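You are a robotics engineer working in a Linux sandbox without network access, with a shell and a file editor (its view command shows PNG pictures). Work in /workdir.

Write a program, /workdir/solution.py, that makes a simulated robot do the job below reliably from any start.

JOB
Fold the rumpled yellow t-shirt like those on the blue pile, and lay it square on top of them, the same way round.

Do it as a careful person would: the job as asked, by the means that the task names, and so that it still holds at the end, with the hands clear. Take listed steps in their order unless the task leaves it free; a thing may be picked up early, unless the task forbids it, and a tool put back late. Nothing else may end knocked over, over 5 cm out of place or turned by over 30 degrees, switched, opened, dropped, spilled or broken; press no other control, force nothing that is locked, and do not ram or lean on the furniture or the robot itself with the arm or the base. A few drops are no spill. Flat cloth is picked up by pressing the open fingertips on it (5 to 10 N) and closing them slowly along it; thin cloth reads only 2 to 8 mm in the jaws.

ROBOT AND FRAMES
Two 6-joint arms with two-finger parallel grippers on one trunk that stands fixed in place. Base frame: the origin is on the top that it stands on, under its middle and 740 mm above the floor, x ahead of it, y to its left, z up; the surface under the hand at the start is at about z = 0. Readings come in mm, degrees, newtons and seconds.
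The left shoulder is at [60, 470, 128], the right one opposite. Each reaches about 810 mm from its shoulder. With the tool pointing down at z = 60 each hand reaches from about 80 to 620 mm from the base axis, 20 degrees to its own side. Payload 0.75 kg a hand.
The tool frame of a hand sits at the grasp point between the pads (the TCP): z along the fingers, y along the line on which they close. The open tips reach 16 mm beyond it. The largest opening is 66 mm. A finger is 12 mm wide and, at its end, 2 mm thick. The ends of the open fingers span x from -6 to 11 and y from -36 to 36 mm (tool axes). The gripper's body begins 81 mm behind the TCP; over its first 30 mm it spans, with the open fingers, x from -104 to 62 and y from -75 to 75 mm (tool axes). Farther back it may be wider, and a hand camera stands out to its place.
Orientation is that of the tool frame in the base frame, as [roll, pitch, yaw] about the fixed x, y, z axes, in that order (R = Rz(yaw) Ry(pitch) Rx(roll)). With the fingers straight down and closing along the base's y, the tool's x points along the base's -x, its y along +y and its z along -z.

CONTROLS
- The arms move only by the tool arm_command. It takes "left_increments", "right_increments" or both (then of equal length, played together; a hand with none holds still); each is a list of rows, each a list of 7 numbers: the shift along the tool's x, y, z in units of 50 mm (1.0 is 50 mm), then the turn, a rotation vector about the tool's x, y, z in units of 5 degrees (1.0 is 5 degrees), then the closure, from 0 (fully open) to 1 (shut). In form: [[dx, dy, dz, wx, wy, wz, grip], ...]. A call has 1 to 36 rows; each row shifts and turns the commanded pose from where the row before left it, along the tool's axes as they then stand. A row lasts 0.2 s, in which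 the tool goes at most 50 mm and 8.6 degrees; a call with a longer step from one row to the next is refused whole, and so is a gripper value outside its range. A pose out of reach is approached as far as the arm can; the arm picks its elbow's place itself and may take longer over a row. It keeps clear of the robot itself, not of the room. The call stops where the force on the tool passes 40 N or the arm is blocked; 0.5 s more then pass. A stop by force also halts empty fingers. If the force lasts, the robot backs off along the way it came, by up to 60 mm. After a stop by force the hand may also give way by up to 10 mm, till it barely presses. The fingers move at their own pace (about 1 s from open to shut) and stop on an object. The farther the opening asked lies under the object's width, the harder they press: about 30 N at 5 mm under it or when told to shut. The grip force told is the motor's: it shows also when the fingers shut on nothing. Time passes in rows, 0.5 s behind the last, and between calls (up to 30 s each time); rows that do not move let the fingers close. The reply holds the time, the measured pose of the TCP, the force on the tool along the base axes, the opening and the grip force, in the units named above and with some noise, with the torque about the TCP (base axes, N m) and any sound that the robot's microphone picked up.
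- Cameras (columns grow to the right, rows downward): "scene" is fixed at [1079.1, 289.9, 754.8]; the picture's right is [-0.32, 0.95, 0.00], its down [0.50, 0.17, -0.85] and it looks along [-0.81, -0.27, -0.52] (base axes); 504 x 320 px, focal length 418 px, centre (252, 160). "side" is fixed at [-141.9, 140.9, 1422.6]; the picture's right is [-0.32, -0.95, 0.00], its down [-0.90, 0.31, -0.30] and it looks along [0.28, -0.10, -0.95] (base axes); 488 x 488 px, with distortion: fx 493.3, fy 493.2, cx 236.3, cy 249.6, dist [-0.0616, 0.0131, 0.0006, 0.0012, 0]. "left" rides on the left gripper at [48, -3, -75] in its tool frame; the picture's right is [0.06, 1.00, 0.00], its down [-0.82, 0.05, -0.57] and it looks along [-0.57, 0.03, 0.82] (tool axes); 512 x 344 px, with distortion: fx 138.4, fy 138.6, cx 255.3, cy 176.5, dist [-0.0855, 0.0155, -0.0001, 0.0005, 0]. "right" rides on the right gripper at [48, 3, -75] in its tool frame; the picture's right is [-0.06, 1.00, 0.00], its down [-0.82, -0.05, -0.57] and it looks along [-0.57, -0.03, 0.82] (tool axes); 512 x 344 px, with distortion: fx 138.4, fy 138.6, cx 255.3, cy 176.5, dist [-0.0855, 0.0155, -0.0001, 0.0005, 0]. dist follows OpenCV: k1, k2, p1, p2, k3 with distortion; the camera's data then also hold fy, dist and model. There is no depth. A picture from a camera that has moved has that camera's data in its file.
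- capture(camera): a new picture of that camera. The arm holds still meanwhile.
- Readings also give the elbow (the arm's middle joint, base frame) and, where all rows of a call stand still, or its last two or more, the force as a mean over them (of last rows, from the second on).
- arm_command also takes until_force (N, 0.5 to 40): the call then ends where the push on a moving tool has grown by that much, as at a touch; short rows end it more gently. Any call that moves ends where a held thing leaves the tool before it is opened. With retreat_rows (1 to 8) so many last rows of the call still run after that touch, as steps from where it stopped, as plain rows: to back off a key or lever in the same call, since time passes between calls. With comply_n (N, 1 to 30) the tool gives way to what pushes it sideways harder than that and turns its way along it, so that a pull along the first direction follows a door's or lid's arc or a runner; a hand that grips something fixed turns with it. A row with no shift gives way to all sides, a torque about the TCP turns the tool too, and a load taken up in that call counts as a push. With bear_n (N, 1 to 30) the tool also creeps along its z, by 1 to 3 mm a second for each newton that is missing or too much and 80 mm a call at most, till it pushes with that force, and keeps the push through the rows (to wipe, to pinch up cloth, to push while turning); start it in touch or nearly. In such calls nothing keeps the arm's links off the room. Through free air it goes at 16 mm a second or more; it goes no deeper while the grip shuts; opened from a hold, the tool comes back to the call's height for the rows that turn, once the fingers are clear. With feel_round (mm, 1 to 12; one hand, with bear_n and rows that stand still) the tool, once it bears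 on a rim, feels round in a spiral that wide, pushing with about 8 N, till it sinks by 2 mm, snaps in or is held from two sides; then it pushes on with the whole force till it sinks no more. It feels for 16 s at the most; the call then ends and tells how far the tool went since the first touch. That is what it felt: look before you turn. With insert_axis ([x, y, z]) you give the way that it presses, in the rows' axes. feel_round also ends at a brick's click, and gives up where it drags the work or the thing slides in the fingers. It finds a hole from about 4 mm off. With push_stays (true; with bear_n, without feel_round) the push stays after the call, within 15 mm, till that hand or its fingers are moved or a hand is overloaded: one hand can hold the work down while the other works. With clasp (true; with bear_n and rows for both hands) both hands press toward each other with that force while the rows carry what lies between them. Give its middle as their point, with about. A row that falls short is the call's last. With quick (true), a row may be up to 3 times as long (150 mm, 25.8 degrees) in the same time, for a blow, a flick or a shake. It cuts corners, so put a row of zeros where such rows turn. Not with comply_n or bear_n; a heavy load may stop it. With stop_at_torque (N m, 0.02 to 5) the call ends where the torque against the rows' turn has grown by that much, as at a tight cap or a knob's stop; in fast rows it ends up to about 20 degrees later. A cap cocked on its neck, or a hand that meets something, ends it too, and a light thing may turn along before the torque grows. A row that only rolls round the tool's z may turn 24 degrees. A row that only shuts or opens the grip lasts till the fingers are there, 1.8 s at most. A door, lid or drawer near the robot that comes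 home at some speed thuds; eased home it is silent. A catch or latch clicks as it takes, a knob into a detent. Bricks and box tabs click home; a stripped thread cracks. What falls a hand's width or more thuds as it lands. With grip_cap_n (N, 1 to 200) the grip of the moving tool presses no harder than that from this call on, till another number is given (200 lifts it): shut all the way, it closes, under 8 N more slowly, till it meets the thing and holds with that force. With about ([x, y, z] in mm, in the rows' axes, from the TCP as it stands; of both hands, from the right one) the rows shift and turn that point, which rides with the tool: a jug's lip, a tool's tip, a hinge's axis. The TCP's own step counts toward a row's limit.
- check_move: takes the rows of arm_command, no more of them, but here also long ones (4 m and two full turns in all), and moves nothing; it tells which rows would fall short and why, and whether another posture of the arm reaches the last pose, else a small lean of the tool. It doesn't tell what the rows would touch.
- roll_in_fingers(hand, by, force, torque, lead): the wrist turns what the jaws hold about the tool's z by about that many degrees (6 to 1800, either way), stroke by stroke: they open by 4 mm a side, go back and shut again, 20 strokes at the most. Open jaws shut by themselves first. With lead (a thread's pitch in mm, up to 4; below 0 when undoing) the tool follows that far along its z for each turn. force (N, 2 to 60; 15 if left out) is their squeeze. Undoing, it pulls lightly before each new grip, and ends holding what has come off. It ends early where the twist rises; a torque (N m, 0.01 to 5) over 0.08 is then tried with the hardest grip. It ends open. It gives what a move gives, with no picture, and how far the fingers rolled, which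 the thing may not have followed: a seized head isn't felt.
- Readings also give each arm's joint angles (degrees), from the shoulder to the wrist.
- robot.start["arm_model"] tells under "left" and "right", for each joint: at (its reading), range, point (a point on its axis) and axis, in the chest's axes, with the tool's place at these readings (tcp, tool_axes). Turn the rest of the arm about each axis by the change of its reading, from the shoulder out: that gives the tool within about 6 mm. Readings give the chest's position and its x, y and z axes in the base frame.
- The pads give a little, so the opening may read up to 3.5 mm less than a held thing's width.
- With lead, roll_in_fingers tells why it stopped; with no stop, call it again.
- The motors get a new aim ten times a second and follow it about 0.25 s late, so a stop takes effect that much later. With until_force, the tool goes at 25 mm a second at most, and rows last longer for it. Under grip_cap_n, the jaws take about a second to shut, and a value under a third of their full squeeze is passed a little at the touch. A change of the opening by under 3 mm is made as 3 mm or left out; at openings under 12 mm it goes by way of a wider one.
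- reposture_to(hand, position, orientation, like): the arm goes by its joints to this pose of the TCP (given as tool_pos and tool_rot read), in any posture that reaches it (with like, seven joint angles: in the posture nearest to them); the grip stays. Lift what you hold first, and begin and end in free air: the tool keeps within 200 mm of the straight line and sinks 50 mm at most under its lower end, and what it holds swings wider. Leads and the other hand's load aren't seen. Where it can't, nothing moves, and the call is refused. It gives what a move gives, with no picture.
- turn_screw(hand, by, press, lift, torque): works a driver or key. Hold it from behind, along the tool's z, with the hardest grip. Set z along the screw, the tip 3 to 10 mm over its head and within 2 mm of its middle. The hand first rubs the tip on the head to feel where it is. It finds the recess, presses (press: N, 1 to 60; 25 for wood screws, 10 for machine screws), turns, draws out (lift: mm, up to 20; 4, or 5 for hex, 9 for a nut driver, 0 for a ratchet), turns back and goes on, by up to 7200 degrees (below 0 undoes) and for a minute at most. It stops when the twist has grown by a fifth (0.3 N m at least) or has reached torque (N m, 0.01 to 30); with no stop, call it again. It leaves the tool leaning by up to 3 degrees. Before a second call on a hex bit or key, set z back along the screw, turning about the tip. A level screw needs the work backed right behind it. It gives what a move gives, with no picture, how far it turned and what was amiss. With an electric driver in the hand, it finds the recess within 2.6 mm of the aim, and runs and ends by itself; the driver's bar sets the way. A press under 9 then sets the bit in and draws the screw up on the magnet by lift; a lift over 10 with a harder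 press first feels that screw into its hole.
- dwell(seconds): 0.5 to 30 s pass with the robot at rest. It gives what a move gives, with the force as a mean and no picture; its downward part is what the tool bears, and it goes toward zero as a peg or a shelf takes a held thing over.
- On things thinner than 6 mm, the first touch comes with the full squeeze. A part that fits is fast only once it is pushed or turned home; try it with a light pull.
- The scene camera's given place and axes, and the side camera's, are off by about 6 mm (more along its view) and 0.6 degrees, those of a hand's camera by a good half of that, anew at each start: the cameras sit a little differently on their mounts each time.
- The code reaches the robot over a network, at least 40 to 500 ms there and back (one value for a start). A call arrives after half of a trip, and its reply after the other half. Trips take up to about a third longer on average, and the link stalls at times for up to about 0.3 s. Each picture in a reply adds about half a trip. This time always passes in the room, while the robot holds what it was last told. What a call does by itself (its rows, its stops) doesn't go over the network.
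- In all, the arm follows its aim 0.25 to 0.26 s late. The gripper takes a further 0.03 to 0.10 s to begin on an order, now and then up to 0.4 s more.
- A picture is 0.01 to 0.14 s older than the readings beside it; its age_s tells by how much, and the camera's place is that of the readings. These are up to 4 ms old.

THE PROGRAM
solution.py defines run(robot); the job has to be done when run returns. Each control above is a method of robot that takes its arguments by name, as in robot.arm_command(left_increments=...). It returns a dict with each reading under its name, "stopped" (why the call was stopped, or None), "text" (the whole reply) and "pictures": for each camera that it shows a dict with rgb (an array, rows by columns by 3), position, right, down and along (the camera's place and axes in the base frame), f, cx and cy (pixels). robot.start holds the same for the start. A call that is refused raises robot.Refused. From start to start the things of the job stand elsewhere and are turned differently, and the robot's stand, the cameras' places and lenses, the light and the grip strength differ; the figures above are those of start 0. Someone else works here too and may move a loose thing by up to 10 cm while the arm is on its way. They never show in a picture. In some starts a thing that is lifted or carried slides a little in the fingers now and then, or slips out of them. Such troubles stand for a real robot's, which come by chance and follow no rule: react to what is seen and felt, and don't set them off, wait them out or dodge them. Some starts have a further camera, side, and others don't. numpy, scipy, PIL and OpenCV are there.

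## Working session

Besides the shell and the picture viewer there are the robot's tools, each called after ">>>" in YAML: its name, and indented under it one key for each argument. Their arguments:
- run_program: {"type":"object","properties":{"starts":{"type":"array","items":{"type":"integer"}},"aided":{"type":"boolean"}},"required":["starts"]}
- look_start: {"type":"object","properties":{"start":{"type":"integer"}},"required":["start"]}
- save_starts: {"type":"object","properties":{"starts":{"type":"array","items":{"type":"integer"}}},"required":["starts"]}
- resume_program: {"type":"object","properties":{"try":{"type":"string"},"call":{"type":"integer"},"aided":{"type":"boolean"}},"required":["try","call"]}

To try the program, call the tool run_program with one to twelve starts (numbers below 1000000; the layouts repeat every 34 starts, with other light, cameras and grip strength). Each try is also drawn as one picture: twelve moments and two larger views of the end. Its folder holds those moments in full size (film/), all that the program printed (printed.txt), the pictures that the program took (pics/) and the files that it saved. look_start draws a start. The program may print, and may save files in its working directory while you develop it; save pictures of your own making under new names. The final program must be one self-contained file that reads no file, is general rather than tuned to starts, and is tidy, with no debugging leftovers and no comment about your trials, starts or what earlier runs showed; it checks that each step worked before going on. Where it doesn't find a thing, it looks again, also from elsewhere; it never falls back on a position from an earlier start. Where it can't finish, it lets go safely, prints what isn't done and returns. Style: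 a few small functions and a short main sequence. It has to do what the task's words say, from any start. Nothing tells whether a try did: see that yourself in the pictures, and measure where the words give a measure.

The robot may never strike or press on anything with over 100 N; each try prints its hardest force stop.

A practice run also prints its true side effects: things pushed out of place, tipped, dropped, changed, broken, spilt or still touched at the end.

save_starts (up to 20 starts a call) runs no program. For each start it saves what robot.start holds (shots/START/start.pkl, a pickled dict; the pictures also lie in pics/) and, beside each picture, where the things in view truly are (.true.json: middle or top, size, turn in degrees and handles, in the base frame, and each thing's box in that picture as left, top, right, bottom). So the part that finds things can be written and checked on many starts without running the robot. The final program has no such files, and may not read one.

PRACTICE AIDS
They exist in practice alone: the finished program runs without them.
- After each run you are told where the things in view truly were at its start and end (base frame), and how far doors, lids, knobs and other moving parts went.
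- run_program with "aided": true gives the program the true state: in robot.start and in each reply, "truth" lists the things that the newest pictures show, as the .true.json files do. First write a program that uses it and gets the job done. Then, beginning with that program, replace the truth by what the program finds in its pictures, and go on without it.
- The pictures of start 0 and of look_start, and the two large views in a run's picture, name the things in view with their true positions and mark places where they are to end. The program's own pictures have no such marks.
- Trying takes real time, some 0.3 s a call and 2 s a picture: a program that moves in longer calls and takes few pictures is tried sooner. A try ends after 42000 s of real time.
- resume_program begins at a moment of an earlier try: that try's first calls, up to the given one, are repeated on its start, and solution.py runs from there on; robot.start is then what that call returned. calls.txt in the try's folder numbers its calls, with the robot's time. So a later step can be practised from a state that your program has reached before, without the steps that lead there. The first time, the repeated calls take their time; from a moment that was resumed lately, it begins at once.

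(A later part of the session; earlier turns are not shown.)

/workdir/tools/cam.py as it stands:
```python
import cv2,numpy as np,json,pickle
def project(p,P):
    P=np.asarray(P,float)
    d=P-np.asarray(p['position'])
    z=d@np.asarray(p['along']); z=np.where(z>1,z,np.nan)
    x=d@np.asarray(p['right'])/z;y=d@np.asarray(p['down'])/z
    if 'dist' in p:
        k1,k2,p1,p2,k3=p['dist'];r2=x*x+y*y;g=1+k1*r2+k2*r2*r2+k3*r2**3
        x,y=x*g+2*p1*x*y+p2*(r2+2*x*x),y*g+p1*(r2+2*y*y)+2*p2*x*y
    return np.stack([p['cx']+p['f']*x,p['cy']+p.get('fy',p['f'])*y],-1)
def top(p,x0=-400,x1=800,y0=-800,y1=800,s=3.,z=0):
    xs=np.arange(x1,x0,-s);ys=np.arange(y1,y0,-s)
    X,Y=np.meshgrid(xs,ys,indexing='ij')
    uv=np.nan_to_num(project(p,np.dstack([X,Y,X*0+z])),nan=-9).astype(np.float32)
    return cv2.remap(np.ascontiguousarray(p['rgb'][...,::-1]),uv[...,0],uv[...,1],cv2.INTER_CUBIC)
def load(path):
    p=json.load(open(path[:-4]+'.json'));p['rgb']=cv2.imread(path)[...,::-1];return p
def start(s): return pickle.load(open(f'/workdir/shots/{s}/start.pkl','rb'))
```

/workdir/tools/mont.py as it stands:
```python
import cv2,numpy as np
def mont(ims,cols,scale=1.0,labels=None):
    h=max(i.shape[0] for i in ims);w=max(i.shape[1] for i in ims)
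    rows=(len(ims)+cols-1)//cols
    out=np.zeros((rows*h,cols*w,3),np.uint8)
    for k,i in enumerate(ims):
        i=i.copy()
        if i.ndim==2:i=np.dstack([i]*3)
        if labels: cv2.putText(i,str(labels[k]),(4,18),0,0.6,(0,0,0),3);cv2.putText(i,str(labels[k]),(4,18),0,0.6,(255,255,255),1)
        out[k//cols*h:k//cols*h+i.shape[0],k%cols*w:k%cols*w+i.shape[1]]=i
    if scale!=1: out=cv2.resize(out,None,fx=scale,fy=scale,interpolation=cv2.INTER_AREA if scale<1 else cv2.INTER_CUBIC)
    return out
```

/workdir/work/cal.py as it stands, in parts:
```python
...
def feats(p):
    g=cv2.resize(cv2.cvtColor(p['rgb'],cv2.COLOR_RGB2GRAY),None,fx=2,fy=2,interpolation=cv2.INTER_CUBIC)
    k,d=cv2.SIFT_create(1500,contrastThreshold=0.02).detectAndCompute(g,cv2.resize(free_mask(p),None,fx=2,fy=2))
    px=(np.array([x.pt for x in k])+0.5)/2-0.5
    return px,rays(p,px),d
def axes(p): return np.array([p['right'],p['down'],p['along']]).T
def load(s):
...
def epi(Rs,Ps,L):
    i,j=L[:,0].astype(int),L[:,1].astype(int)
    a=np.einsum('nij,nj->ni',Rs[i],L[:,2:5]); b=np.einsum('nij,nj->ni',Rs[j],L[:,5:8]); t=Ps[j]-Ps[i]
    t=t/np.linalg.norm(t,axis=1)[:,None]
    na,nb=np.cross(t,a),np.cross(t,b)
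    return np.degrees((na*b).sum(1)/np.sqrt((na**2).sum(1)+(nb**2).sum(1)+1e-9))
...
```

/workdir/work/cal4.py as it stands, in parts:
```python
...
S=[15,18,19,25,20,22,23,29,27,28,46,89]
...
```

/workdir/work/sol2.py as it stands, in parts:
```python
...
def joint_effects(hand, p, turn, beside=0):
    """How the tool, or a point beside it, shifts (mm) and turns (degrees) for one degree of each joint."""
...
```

View /workdir/view/a.png

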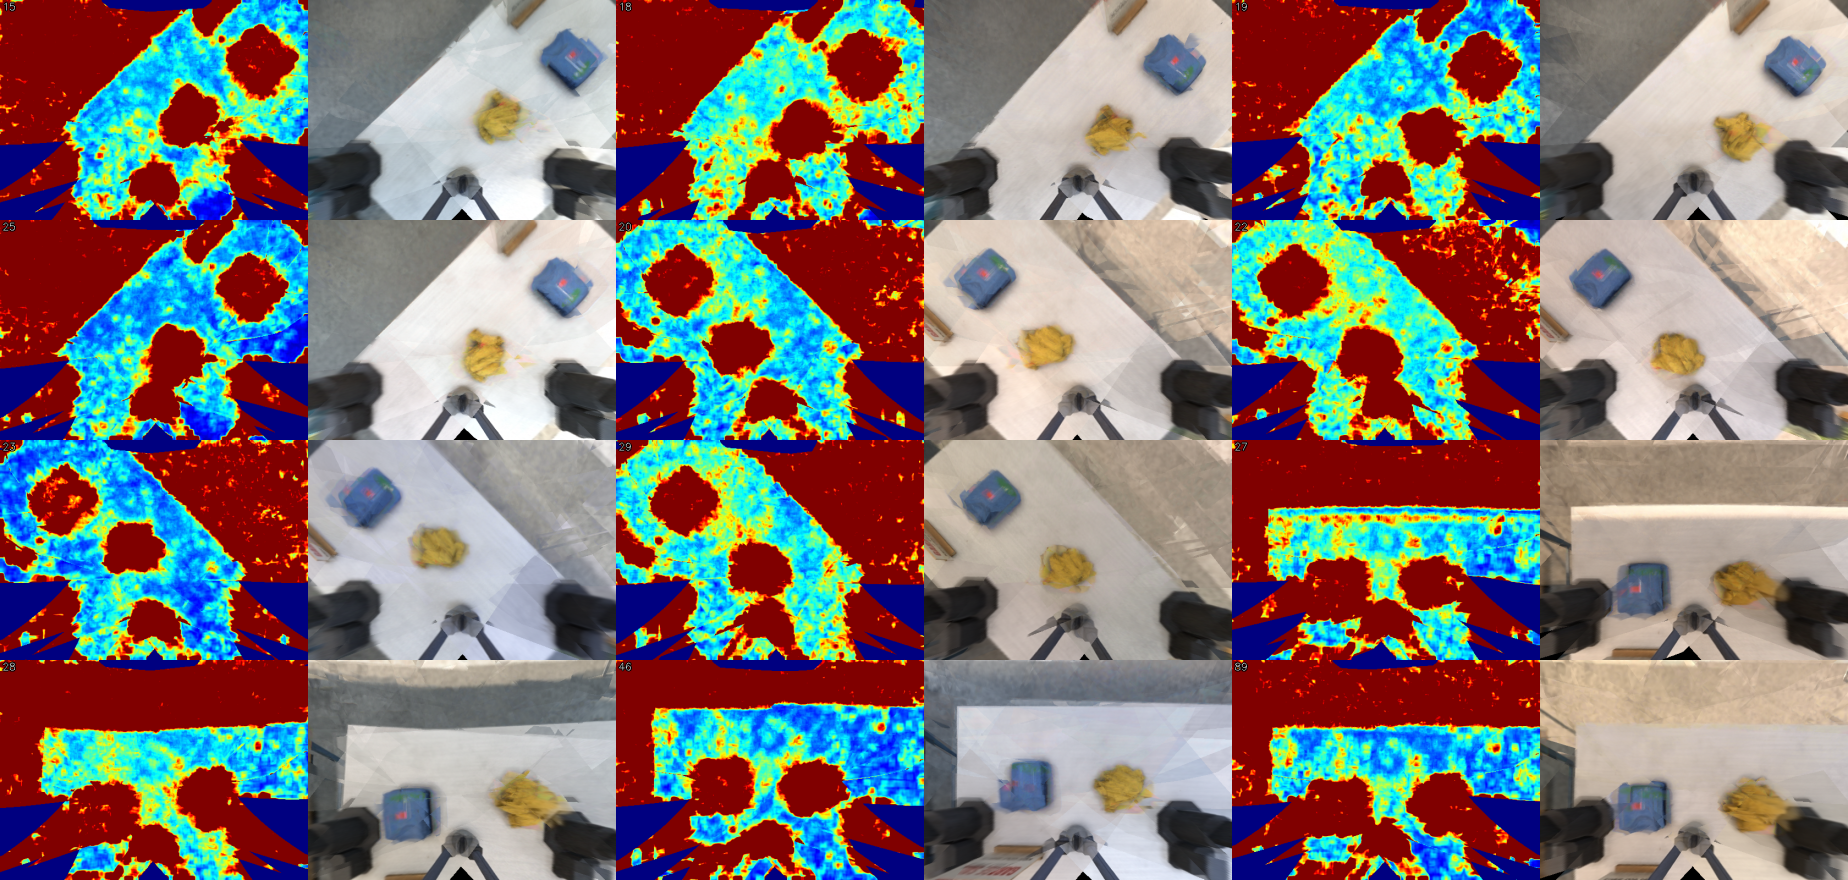

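```bash
cd /workdir; cat > work/cal6.py <<'E'
import sys; sys.path.insert(0,'work')
from cal import *
import sol2 as S
np.set_printoptions(precision=1,suppress=True,linewidth=200)
from cal4 import F
res={}
for s in map(int,sys.argv[1].split(',')):
    m,t,out,M=load(s); f='work/calx_%d.pkl'%s
    if not os.path.exists(f):
        Fe={h:[feats(o[1][h]) for o in out] for h in S.HANDS}; L=[]
        for i in range(16):
            for j in range(16):
                for a,b in cv2.BFMatcher().knnMatch(Fe['left'][i][2],Fe['right'][j][2],k=2):
                    if a.distance<0.7*b.distance: L.append((i,16+j,*Fe['left'][i][1][a.queryIdx],*Fe['right'][j][1][a.trainIdx]))
        pickle.dump(np.array(L),open(f,'wb'))
    X=pickle.load(open(f,'rb')); L=np.vstack([M['left'],M['right']+np.r_[16,16,np.zeros(6)],X])
    pics=[(h,o) for h in S.HANDS for o in out]; R0=np.array([axes(o[1][h]) for h,o in pics]); P0=np.array([o[1][h]['position'] for h,o in pics])
    E=np.zeros((32,30,6))
    for k,(h,o) in enumerate(pics):
        p=np.array(o[0][h+'_tool_pos']); T=R.from_euler('xyz',o[0][h+'_tool_rot'],degrees=True)
        E[k,15*(k//16):][:15]=np.vstack([S.joint_effects(h,p,T,P0[k]-p),np.kron(np.eye(2),R0[k].T),np.eye(6)[:3]])
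    L=L[np.linalg.norm(P0[L[:,0].astype(int)]-P0[L[:,1].astype(int)],axis=1)>30]; L=L[np.abs(epi(R0,P0,L))<10]
    sig=np.tile([2,1,1,3,3,3,2.5,2.5,2.5,.3,.3,.3,10,10,10],2)
    def poses(x): e=x@E; return R.from_rotvec(e[:,3:],degrees=True).as_matrix()@R0,P0+e[:,:3]
    x=np.zeros(30)
    for sc in (3,1,.4,.2):
        def fn(x): e=epi(*poses(x),L); return np.r_[np.sign(e)*np.sqrt(np.log1p((e/sc)**2)),x/sig]
        x=least_squares(fn,x).x
    e=np.abs(epi(*poses(x),L)); cr=(L[:,0]<16)&(L[:,1]>=16); d=x[:15]-x[15:]; res[s]=x
    print(s,'cross',(e[cr]<.2).sum(),'l',x[:6],'r',x[15:21],'| dj1 %.1f dj5 %.1f dj6 %.1f dbase'%(d[0],d[3],d[4]),d[12:],flush=True)
pickle.dump(res,open('work/calX6_%s.pkl'%sys.argv[1][:2],'wb'))
E
export OMP_NUM_THREADS=1; (python work/cal6.py 15,18,19,25,20,22 > /tmp/a & python work/cal6.py 23,29,27,28,46,89 > /tmp/b; wait); cat /tmp/a /tmp/b
```

```text
15 cross 431 l [-0.6  0.3 -0.1 -0.9 -0.8 -3.2] r [-0.2  0.5 -0.1 -1.8  0.2  1.7] | dj1 -0.4 dj5 0.9 dj6 -1.1 dbase [ 5.9  3.  -1. ]
18 cross 274 l [ 2.2 -0.6  0.6  3.   1.2  0.1] r [ 0.9 -0.3 -0.7  4.3  0.1  2.1] | dj1 1.2 dj5 -1.3 dj6 1.1 dbase [ -0.3 -19.   28.8]
19 cross 268 l [-0.5  0.6 -0.9  1.4 -1.2 -1.4] r [-0.  -0.2  0.   0.6 -0.5  0.9] | dj1 -0.4 dj5 0.8 dj6 -0.8 dbase [-10.1  14.3  -5.8]
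25 cross 154 l [-0.7  0.5 -0.1  3.6  0.8 -2.6] r [ 0.9  0.   0.7  0.8 -1.9  1.3] | dj1 -1.7 dj5 2.8 dj6 2.7 dbase [ 11.  -20.1 -23. ]
20 cross 387 l [ 0.7 -0.1  0.2 -1.9 -0.3  1.2] r [-0.5  0.1 -0.5  1.9 -0.8  0.6] | dj1 1.2 dj5 -3.8 dj6 0.5 dbase [-1.9 23.8 19.7]
22 cross 197 l [ 0.3  0.3 -0.   0.1  0.7  1.1] r [-0.2  0.1  0.4  0.8 -0.9 -1. ] | dj1 0.5 dj5 -0.7 dj6 1.6 dbase [  1.9 -13.7  -0.9]
23 cross 158 l [ 1.1 -0.2  0.4 -1.4 -0.  -0.5] r [ 0.1 -0.2  0.1  2.1 -0.5 -0.5] | dj1 0.9 dj5 -3.5 dj6 0.4 dbase [ 12.  -24.7  23.7]
29 cross 604 l [-0.4 -0.2  0.2 -1.1 -0.9 -4.3] r [-1.3  0.2 -0.5  2.2  0.5 -2.7] | dj1 0.9 dj5 -3.3 dj6 -1.4 dbase [10.3  9.1  1.1]
27 cross 944 l [-0.   0.3 -0.1 -0.6 -0.4  1.9] r [ 1.2  0.7 -0.5 -4.8  0.   1.2] | dj1 -1.2 dj5 4.2 dj6 -0.4 dbase [ 4.  15.   0.9]
28 cross 932 l [-0.1 -0.2 -0.1  1.   0.  -5.4] r [-0.6  0.2 -0.4  2.2 -2.9  2.9] | dj1 0.5 dj5 -1.2 dj6 2.9 dbase [ 5.7  8.  -4.3]
46 cross 798 l [-0.9  0.3 -0.2  2.4  0.4 -1.5] r [-0.4  0.6 -0.1  1.   0.8 -2.4] | dj1 -0.5 dj5 1.3 dj6 -0.3 dbase [-0.7 16.8 -9.8]
89 cross 1405 l [-0.3  0.1 -0.5  0.4  0.4 -3. ] r [ 0.3 -0.  -0.5 -0.9 -1.3 -0.3] | dj1 -0.6 dj5 1.3 dj6 1.7 dbase [7.3 9.8 0.4]
```

```bash
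cd /workdir; for s in 15 18 19 25 20 22 23 29 27 28 46 89; do echo -n "$s "; grep -h "calibrated" runs/052_start$s/log.txt | cut -c19- | sed 's/np.float64//g; s/, /,/g' | tr '\n' ' '; grep -h "skew" runs/052_start$s/log.txt | cut -c9-; echo; done | grep -v '^$'; cat > /tmp/v.py <<'E'
import sys; sys.path.insert(0,'work')
from tab import *
P=load('052',28)
cv2.imwrite('view/a.png',mont([p['rgb'][...,::-1].copy() for p in P['left']],4,0.9,['']*8))
E
python /tmp/v.py
```

```text
15  [-1.8,0.1,0.0,-0.9,-0.8,-3.0,-0.0,0.2,0.0,0.1,0.1,0.0] [600,(0.144),(0.57)]  [1.0,0.4,0.1,-1.8,-0.0,1.7,1.9,-0.1,-1.0,0.1,0.1,0.0] [952,(0.085),(0.66)] skew [-14.9  -7.4]
18  [0.4,0.2,0.1,3.0,1.2,0.3,-0.3,-0.1,0.2,-0.1,0.1,0.1] [522,(0.134),(0.6)]  [1.6,-0.2,-0.3,4.3,-0.5,2.3,2.0,-0.1,0.2,0.1,0.3,0.2] [722,(0.094),(0.71)] skew [10.1 15.1]
19  [-0.7,0.1,-0.0,1.4,-1.6,-1.2,0.4,0.2,0.5,-0.1,0.1,0.0] [618,(0.159),(0.56)]  [0.6,-0.1,-0.2,0.6,-0.4,0.9,-1.1,0.1,3.7,-0.0,-0.2,-0.1] [1147,(0.081),(0.68)] skew [10.1  7.6]
25  [-1.4,0.3,0.2,3.6,1.0,-2.5,-1.2,1.3,-0.4,-0.1,0.0,-0.0] [503,(0.366),(0.45)]  [0.8,0.2,0.3,0.8,-1.5,1.3,1.2,0.0,-4.1,-0.0,0.3,0.2] [742,(0.109),(0.66)] skew [-4.9  0.1]
20  [0.7,0.1,0.0,-1.9,-0.3,1.2,-1.1,-0.5,-1.4,0.0,-0.1,-0.0] [652,(1.679),(0.37)]  [0.3,-0.1,-0.1,1.9,-0.9,0.4,-1.0,-0.6,1.6,-0.1,0.1,0.1] [818,(0.132),(0.59)] skew [7.6 7.6]
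22  [0.7,0.0,0.0,0.0,0.6,1.1,-0.2,0.5,-0.3,0.0,-0.2,-0.1] [608,(2.876),(0.33)]  [-0.6,0.1,0.1,0.7,-0.6,-1.0,-0.0,1.0,-0.1,-0.3,0.0,-0.0] [632,(0.186),(0.51)] skew [ 5.1 -2.4]
23  [-0.3,0.0,-0.1,-1.3,0.2,-0.4,-0.8,-0.3,3.2,-0.1,-0.2,-0.1] [560,(0.333),(0.41)]  [-0.2,-0.1,-0.1,2.1,-0.6,-0.4,0.7,-0.0,0.4,0.0,0.2,0.1] [919,(0.117),(0.63)] skew [-2.4  5.1]
29  [-2.5,0.2,0.1,-1.1,-0.9,-4.0,1.3,-0.1,1.9,-0.1,0.2,-0.0] [781,(0.59),(0.42)]  [-1.6,-0.1,-0.1,2.2,0.4,-2.8,0.2,-0.3,-0.1,0.2,0.2,0.1] [947,(0.125),(0.6)] skew [17.6 -9.9]
27  [1.2,0.2,0.2,-0.6,-0.5,1.8,0.4,-0.2,-0.1,-0.1,-0.1,-0.0] [821,(0.154),(0.56)]  [0.5,0.2,-0.0,-4.7,-0.1,1.2,-0.4,0.4,1.2,-0.1,0.1,0.1] [672,(0.272),(0.47)] skew [ 2.6 -9.9]
28  [-3.1,0.2,0.0,0.9,-0.3,-5.1,0.2,0.6,0.1,0.1,0.0,-0.1] [475,(2.632),(0.35)]  [1.9,0.0,-0.1,2.3,-3.1,3.0,-0.3,0.3,-0.9,-0.1,0.2,0.2] [629,(0.192),(0.51)] skew [7.6 2.6]
46  [-0.6,0.3,0.1,2.3,0.4,-1.2,0.5,-0.2,0.1,-0.1,-0.1,-0.1] [525,(2.136),(0.32)]  [-1.3,-0.2,-0.1,1.0,1.0,-2.1,-0.5,-0.3,0.2,-0.0,0.2,0.1] [706,(0.196),(0.5)] skew [ 15.1 -14.9]
89  [-1.8,-0.1,-0.2,0.4,0.1,-2.9,-0.3,0.3,0.8,-0.2,-0.2,-0.2] [749,(0.762),(0.42)]  [-0.2,0.1,-0.1,-1.0,-1.7,-0.3,-0.3,-0.1,1.2,0.1,-0.1,-0.0] [720,(1.49),(0.4)] 
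```

View /workdir/view/a.png

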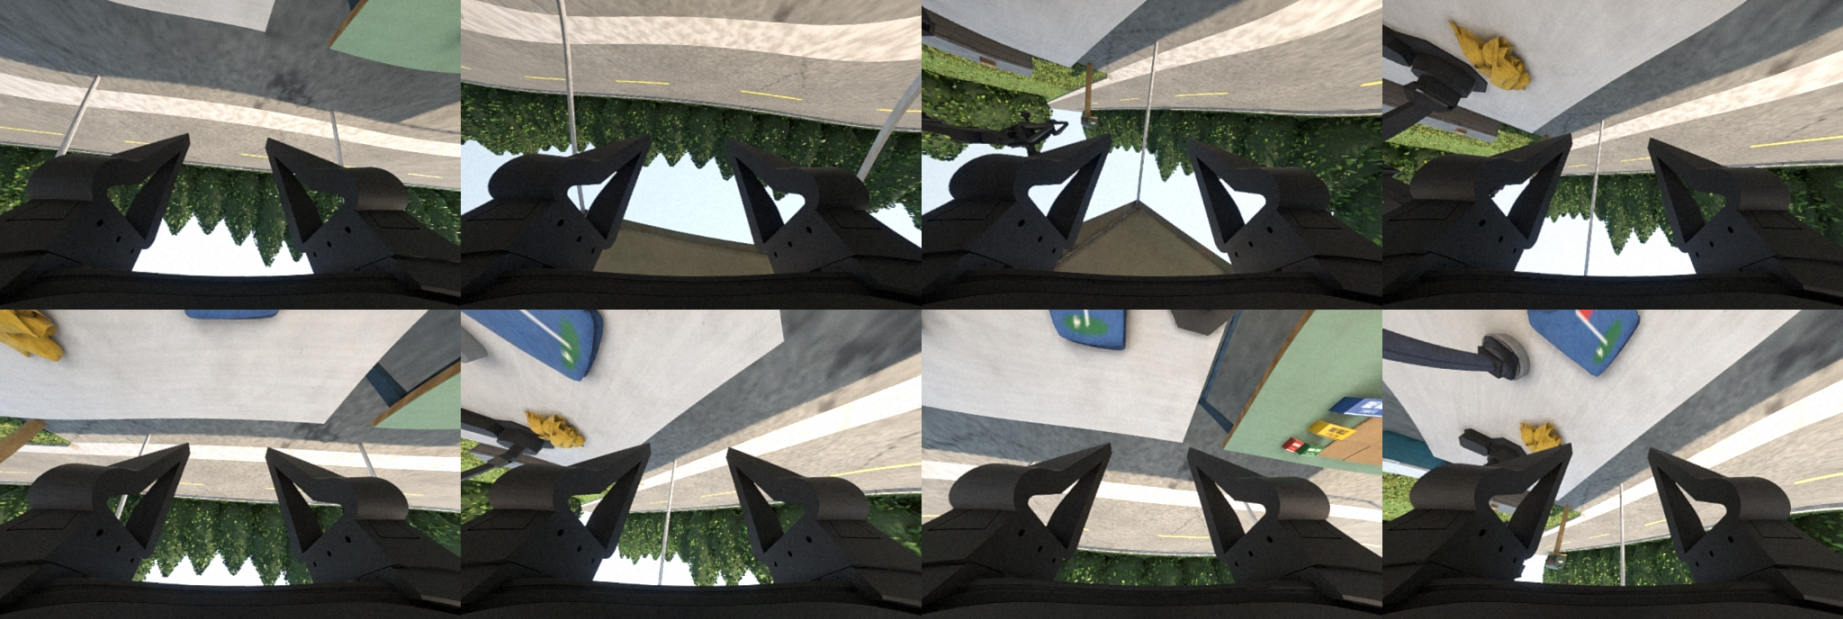

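```bash
cd /workdir; ls; ls dev tools; wc -l dev/*.py; cat dev/p1_arms.py
```

```text
dev
dev_034
dev_036
dev_042
dev_044
dev_048
dev_052
pics
runs
shots
solution.py
start0
tools
view
work
dev:
base.py
base0.py
common.py
e31.py
e32.py
e35.py
e36.py
e38.py
e39.py
e41.py
e45.py
e49.py
e50.py
e51.py
exp1.py
exp10.py
exp11.py
exp12.py
exp13.py
exp14.py
exp15.py
exp16.py
exp17.py
exp18.py
exp2.py
exp3.py
exp4.py
exp5.py
exp6.py
exp7.py
exp8.py
exp9.py
log.py
p0_dev.py
p1_arms.py
p2_sight.py
p3_room.py
p4_grip.py
p5_spread.py
p6_fold.py
p7_stack.py
p8_main.py
par.py
quick.py
resumed.py
resumed119.py

tools:
build.py
cal.py
cam.py
cls.py
dm.py
e1.py
e2.py
ed.py
err.py
fake.py
grid.py
laid.py
mont.py
pic.py
rm.py
sc.py
seq.py
sim.py
sum.sh
sv.py
top.py
zoom.py
   229 dev/base.py
   227 dev/base0.py
    87 dev/common.py
    12 dev/e31.py
    37 dev/e32.py
    34 dev/e35.py
    21 dev/e36.py
    51 dev/e38.py
    44 dev/e39.py
    51 dev/e41.py
     9 dev/e45.py
    12 dev/e49.py
    10 dev/e50.py
    14 dev/e51.py
    91 dev/exp1.py
    21 dev/exp10.py
    22 dev/exp11.py
    24 dev/exp12.py
    17 dev/exp13.py
    14 dev/exp14.py
    14 dev/exp15.py
    17 dev/exp16.py
    22 dev/exp17.py
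    18 dev/exp18.py
    47 dev/exp2.py
   179 dev/exp3.py
    87 dev/exp4.py
    87 dev/exp5.py
    32 dev/exp6.py
    89 dev/exp7.py
     5 dev/exp8.py
    14 dev/exp9.py
    31 dev/log.py
    65 dev/p0_dev.py
   244 dev/p1_arms.py
   187 dev/p2_sight.py
   176 dev/p3_room.py
    93 dev/p4_grip.py
   239 dev/p5_spread.py
    42 dev/p6_fold.py
   183 dev/p7_stack.py
    41 dev/p8_main.py
     1 dev/par.py
     9 dev/quick.py
     1 dev/resumed.py
     7 dev/resumed119.py
  2957 total
from itertools import combinations

import cv2
import numpy as np
from scipy import ndimage
from scipy.optimize import least_squares
from scipy.spatial import ConvexHull
from scipy.spatial.transform import Rotation

cv2.setNumThreads(1)
HANDS = ("left", "right")
OTHER = {"left": "right", "right": "left"}
SIDE = {"left": 1, "right": -1}
SHOULDER = {h: np.array([60.0, 470.0 * SIDE[h], 128.0]) for h in HANDS}
UPPER_ARM, FOREARM, HAND = 306.0, 300.0, 216.0
FRICTION, SAG = np.array([(0.24, 0.44, 0.49, 0.17, 0.1, 0.38), (0, 0.12, 0.04, 0, 0, 0)])
DOWN = Rotation.from_euler("y", 180, degrees=True)
OPENING = 66.0
TIP = 16.0
BODY = np.array([(-95, 0, -108, 28), (-50, 0, -125, 28), (0, 50, -95, 26), (0, -50, -95, 26),
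                 (45, 0, -80, 20), (0, 0, -145, 40), (0, 0, -200, 42)], float)
MAST_ROOM, BASE_ROOM = np.array([20, 30, 36, 36, 36, 36, 36]), 98


class Trouble(Exception):
    """A step did not work."""


def unit(v):
    v = np.asarray(v, float)
    return v / (np.linalg.norm(v) + 1e-9)


def heading(v):
    return np.degrees(np.arctan2(v[1], v[0]))


def direction(angle):
    return np.array([np.cos(np.radians(angle)), np.sin(np.radians(angle))])


def wrap(angle, period=360):
    return (angle + period / 2) % period - period / 2


def azimuth(hand, p):
    return heading(np.asarray(p[:2]) - SHOULDER[hand][:2])


def radius(hand, p):
    return np.linalg.norm(np.asarray(p)[..., :2] - SHOULDER[hand][:2], axis=-1)


def forearm(wrist):
    """The forearm's direction when the wrist is there, counted from the shoulder (one or many)."""
    span, flat = (np.linalg.norm(wrist[..., :n], axis=-1, keepdims=True) for n in (3, 2))
    bend = np.arccos(np.clip((span ** 2 + FOREARM ** 2 - UPPER_ARM ** 2) / (2 * span * FOREARM), -1, 1))
    rise = np.arctan2(wrist[..., 2:], flat) - bend
    return np.concatenate([np.cos(rise) * wrist[..., :2] / flat, np.sin(rise)], -1)


def reachable(hand, p, axis):
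    """Whether the fingertips get to p with the fingers along axis (one or many)."""
    wrist = p - HAND * axis - SHOULDER[hand]
    return (np.linalg.norm(wrist, axis=-1) < 588) & ((forearm(wrist) * axis).sum(-1) > np.cos(np.radians(116)))


def joint_effects(hand, p, turn, beside=0):
    """How the tool, or a point beside it, shifts (mm) and turns (degrees) for one degree of each joint."""
    axis = turn.apply([0, 0, 1])
    wrist = p - (HAND - TIP) * axis - SHOULDER[hand]
    hinge, arm = np.append(direction(heading(wrist) + 90), 0), forearm(wrist)
    axes = np.array([(0, 0, 1), hinge, hinge, arm, unit(np.cross(arm, axis)), axis])
    pivots = SHOULDER[hand] + [0 * wrist, 0 * wrist, wrist - FOREARM * arm, wrist, wrist, wrist]
    return np.c_[np.radians(np.cross(axes, p + beside - pivots)), axes]


def displaced(p, turn, error):
    return p + error[..., :3], Rotation.from_rotvec(error[..., 3:], degrees=True) * turn


def difference(pose, other):
    return np.r_[pose[0] - other[0], (pose[1] * other[1].inv()).as_rotvec(degrees=True)]


def attitude(hand, pose):
    """Tool orientation for pose = (x, y, z, yaw, pitch, roll): clear of mast and arm base, leant out as reach needs."""
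    inner, from_mast = -SIDE[hand], max(np.linalg.norm(pose[:2]), 60)
    most = 180 + inner * heading(pose) - np.degrees(np.arcsin(55 / from_mast)) + 2 * max(from_mast - 140, 0)
    pose = np.r_[pose[:3], inner * min(inner * pose[3], most), pose[4:]]
    hinge = np.append(direction(azimuth(hand, pose) - 90), 0)
    leans = Rotation.from_rotvec(np.arange(0, 125, 0.5)[:, None] * hinge, degrees=True)
    post, room = (SHOULDER[hand][:2], BASE_ROOM) if pose[1] * SIDE[hand] > 210 else (np.zeros(2), MAST_ROOM)
    for away in range(0, 50, 2):
        turn = Rotation.from_euler("ZYX", leaning(pose, heading(post - pose[:2]), away)[3:6] * [1, -1, 1], degrees=True) * DOWN
        good = reachable(hand, pose[:3], leans.apply(turn.apply([0, 0, 1])))
        turn = leans[int(good.argmax())] * turn
        body = pose[:3] + turn.apply(BODY[:, :3] - [0, 0, TIP])
        if good.any() and (np.linalg.norm(body[:, :2] - post, axis=1) - BODY[:, 3] > room).all():
            return turn
    raise Trouble("the %s hand cannot reach %s" % (hand, np.round(pose[:3])))


def at(xy, z, yaw, pitch=0.0, roll=0.0, gap=0.0):
    return np.array([xy[0], xy[1], z, yaw, pitch, roll, gap], float)


def leaning(pose, toward, angle):
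    """The pose with its fingers leant toward a heading."""
    return pose + np.r_[0, 0, 0, 0, angle * direction(toward - pose[3]), 0]


def room_between(places):
    """Millimetres between the bodies of the two hands."""
    left, right = (places[h][0] + places[h][1].apply(BODY[:, :3]) for h in HANDS)
    return (np.linalg.norm(left[:, None] - right, axis=2) - BODY[:, 3:] - BODY[:, 3]).min()


class Arms:
    """Drives both hands through waypoints (x, y, z, yaw, pitch, roll, gap)."""

    def __init__(self, robot):
        self.robot, self.reading = robot, robot.start
        self.aim, self.way, self.lag = {}, {}, {}
        self.errors = {h: np.zeros(12) for h in HANDS}
        for hand in HANDS:
            self.resync(hand)

    def measured(self, hand):
        return (np.array(self.reading[hand + "_tool_pos"], float),
                Rotation.from_euler("xyz", self.reading[hand + "_tool_rot"], degrees=True))

    def offset(self, hand, p, turn):
        """How far the tool is shifted and turned from a pose that its motors read."""
        return self.errors[hand][:6] @ joint_effects(hand, p, turn)

    def as_read(self, hand, *pose):
        """What the motors read when the tool truly is at a pose."""
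        return displaced(*pose, -self.offset(hand, *displaced(*pose, -self.offset(hand, *pose))))

    def gap(self, hand):
        return self.reading[hand + "_gripper_width"]

    def resync(self, hand):
        self.aim[hand], self.lag[hand] = self.measured(hand), np.zeros(6)
        p, turn = displaced(*self.aim[hand], self.offset(hand, *self.aim[hand]))
        yaw, pitch, roll = (turn * DOWN.inv()).as_euler("ZYX", degrees=True)
        gap = 0 if self.reading[hand + "_grip_force"] > 5 or self.gap(hand) < 12 else self.gap(hand)
        tip = p + turn.apply([0, 0, TIP])
        self.way[hand] = at(tip, tip[2], azimuth(hand, p) + wrap(yaw - azimuth(hand, p)), -pitch, roll, gap)

    def track(self, steps, speed):
        """Rows of poses for the hands that move, as long as the robot allows."""
        hands = [h for h in HANDS if any(h in s for s in steps)]
        way, last, rows = dict(self.way), dict(self.aim), []
        for step in steps:
            goal = {h: np.asarray(step.get(h, way[h]), float) for h in hands}
            pace = step.get("speed", speed) * 0.2
            size = max(max(np.linalg.norm((goal[h] - way[h])[:3]), 5 * np.abs(goal[h] - way[h])[3:6].max()) for h in hands)
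            shares = np.linspace(0, 1, int(size / 25) + 2)
            cost, before = [0.0], last
            for share in shares[1:]:
                now = self.places({h: way[h] + share * (goal[h] - way[h]) for h in hands})
                cost.append(cost[-1] + 1e-6 + max(max(np.linalg.norm(now[h][0] - before[h][0]) / pace,
                            np.degrees((before[h][1].inv() * now[h][1]).magnitude()) / 7.5) for h in hands))
                before = now
            count = max(int(np.ceil(cost[-1])), step.get("rows", 1))
            for share in np.interp(np.arange(1, count + 1) / count * cost[-1], cost, shares):
                between = {h: way[h] + share * (goal[h] - way[h]) for h in hands}
                last = self.places(between)
                rows.append((between, last))
            way.update(goal)
        return hands, rows

    def places(self, ways):
        """The tools' positions and orientations at the waypoints, leant apart where the hands would meet."""
        both = {**self.way, **ways}
        for lean in range(45):
            turns = {h: attitude(h, leaning(way, heading(both[OTHER[h]] - way), lean)) for h, way in ways.items()}
            places = {h: self.as_read(h, ways[h][:3] - turn.apply([0, 0, TIP]), turn) for h, turn in turns.items()}
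            if room_between({**self.aim, **places}) > 18:
                return places
        raise Trouble("the hands would meet")

    def lead(self, hand, pose):
        """Aims at a pose; gives the command that gets the tool there against the friction and sag of its joints."""
        effects = joint_effects(hand, *pose)
        turned = np.linalg.lstsq(effects.T, difference(pose, self.aim[hand]), rcond=0.003)[0]
        self.aim[hand], self.lag[hand] = pose, np.clip(self.lag[hand] + 2 * turned, -FRICTION, FRICTION)
        return displaced(*pose, (self.lag[hand] + SAG * effects[:, 2]) @ effects)

    def increments(self, hands, rows):
        """The rows as the robot takes them, split where they are too long."""
        increments, last = {h: [] for h in hands}, {h: self.lead(h, self.aim[h]) for h in hands}
        for way, poses in rows:
            steps = {h: difference(self.lead(h, poses[h]), last[h]) for h in hands}
            parts = int(max((np.linalg.norm(step.reshape(2, 3), axis=1) / (49.5, 8.5)).max() for step in steps.values())) + 1
            for h in hands * parts:
                shift, spin = last[h][1].inv().apply(steps[h].reshape(2, 3) / parts)
                increments[h].append(np.r_[shift / 50, spin / 5, np.clip(1 - way[h][6] / OPENING, 0, 1)].tolist())
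                last[h] = displaced(*last[h], steps[h] / parts)
        return increments

    def move(self, *steps, speed=230, **press):
        """Plays the steps ({hand: waypoint}); False if the robot stopped on the way."""
        hands, rows = self.track(steps, speed)
        increments = self.increments(hands, rows)
        self.way.update(rows[-1][0])
        for first in range(0, len(increments[hands[0]]), 36):
            self.reading = self.robot.arm_command(**{h + "_increments": increments[h][first:first + 36] for h in hands}, **press)
            log_reading(self.reading, self.aim, hands)  # dev
            if self.reading["stopped"]:
                break
        errors = {h: difference(self.measured(h), self.aim[h]) for h in hands}
        short = [h for h in hands if self.reading["stopped"] or np.linalg.norm(errors[h][:2 if press else 3]) > 45]
        for h, error in errors.items():
            self.aim[h] = displaced(*self.aim[h], np.r_[0, 0, error[2] - 4, 0, 0, 0] if press else 0.5 * error)
        for h in short:
            self.resync(h)
        return not short

    def repose(self, hand, way):
        """Gets a hand to a waypoint, by its joints if the straight way is barred."""
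        if not self.move({hand: way}):
            self.reading = self.robot.reposture_to(hand=hand, position=way[:3].tolist(), orientation=[180, 0, 180])
            self.resync(hand)

    def shifted(self, hand, dx=0.0, dy=0.0, dz=0.0, gap=None):
        way = self.way[hand] + [dx, dy, dz, 0, 0, 0, 0]
        way[6] = way[6] if gap is None else gap
        return way

    def picture(self, camera):
        """A picture with its camera's true pose, and for a hand how that depends on its joints and its mount."""
        reply = self.robot.capture(camera=camera)
        note_truth(reply)  # dev
        picture = dict(reply["pictures"][camera])
        place, axes = np.array(picture["position"], float), np.array([picture[k] for k in ("right", "down", "along")], float)
        picture["pose"] = place, Rotation.from_matrix(axes.T)
        if camera in HANDS:
            p, turn = self.measured(camera)
            picture["effects"] = np.vstack([joint_effects(camera, p, turn, place - p), np.kron(np.eye(2), axes)])
            picture["pose"] = displaced(*picture["pose"], self.errors[camera] @ picture["effects"])
        return picture
```

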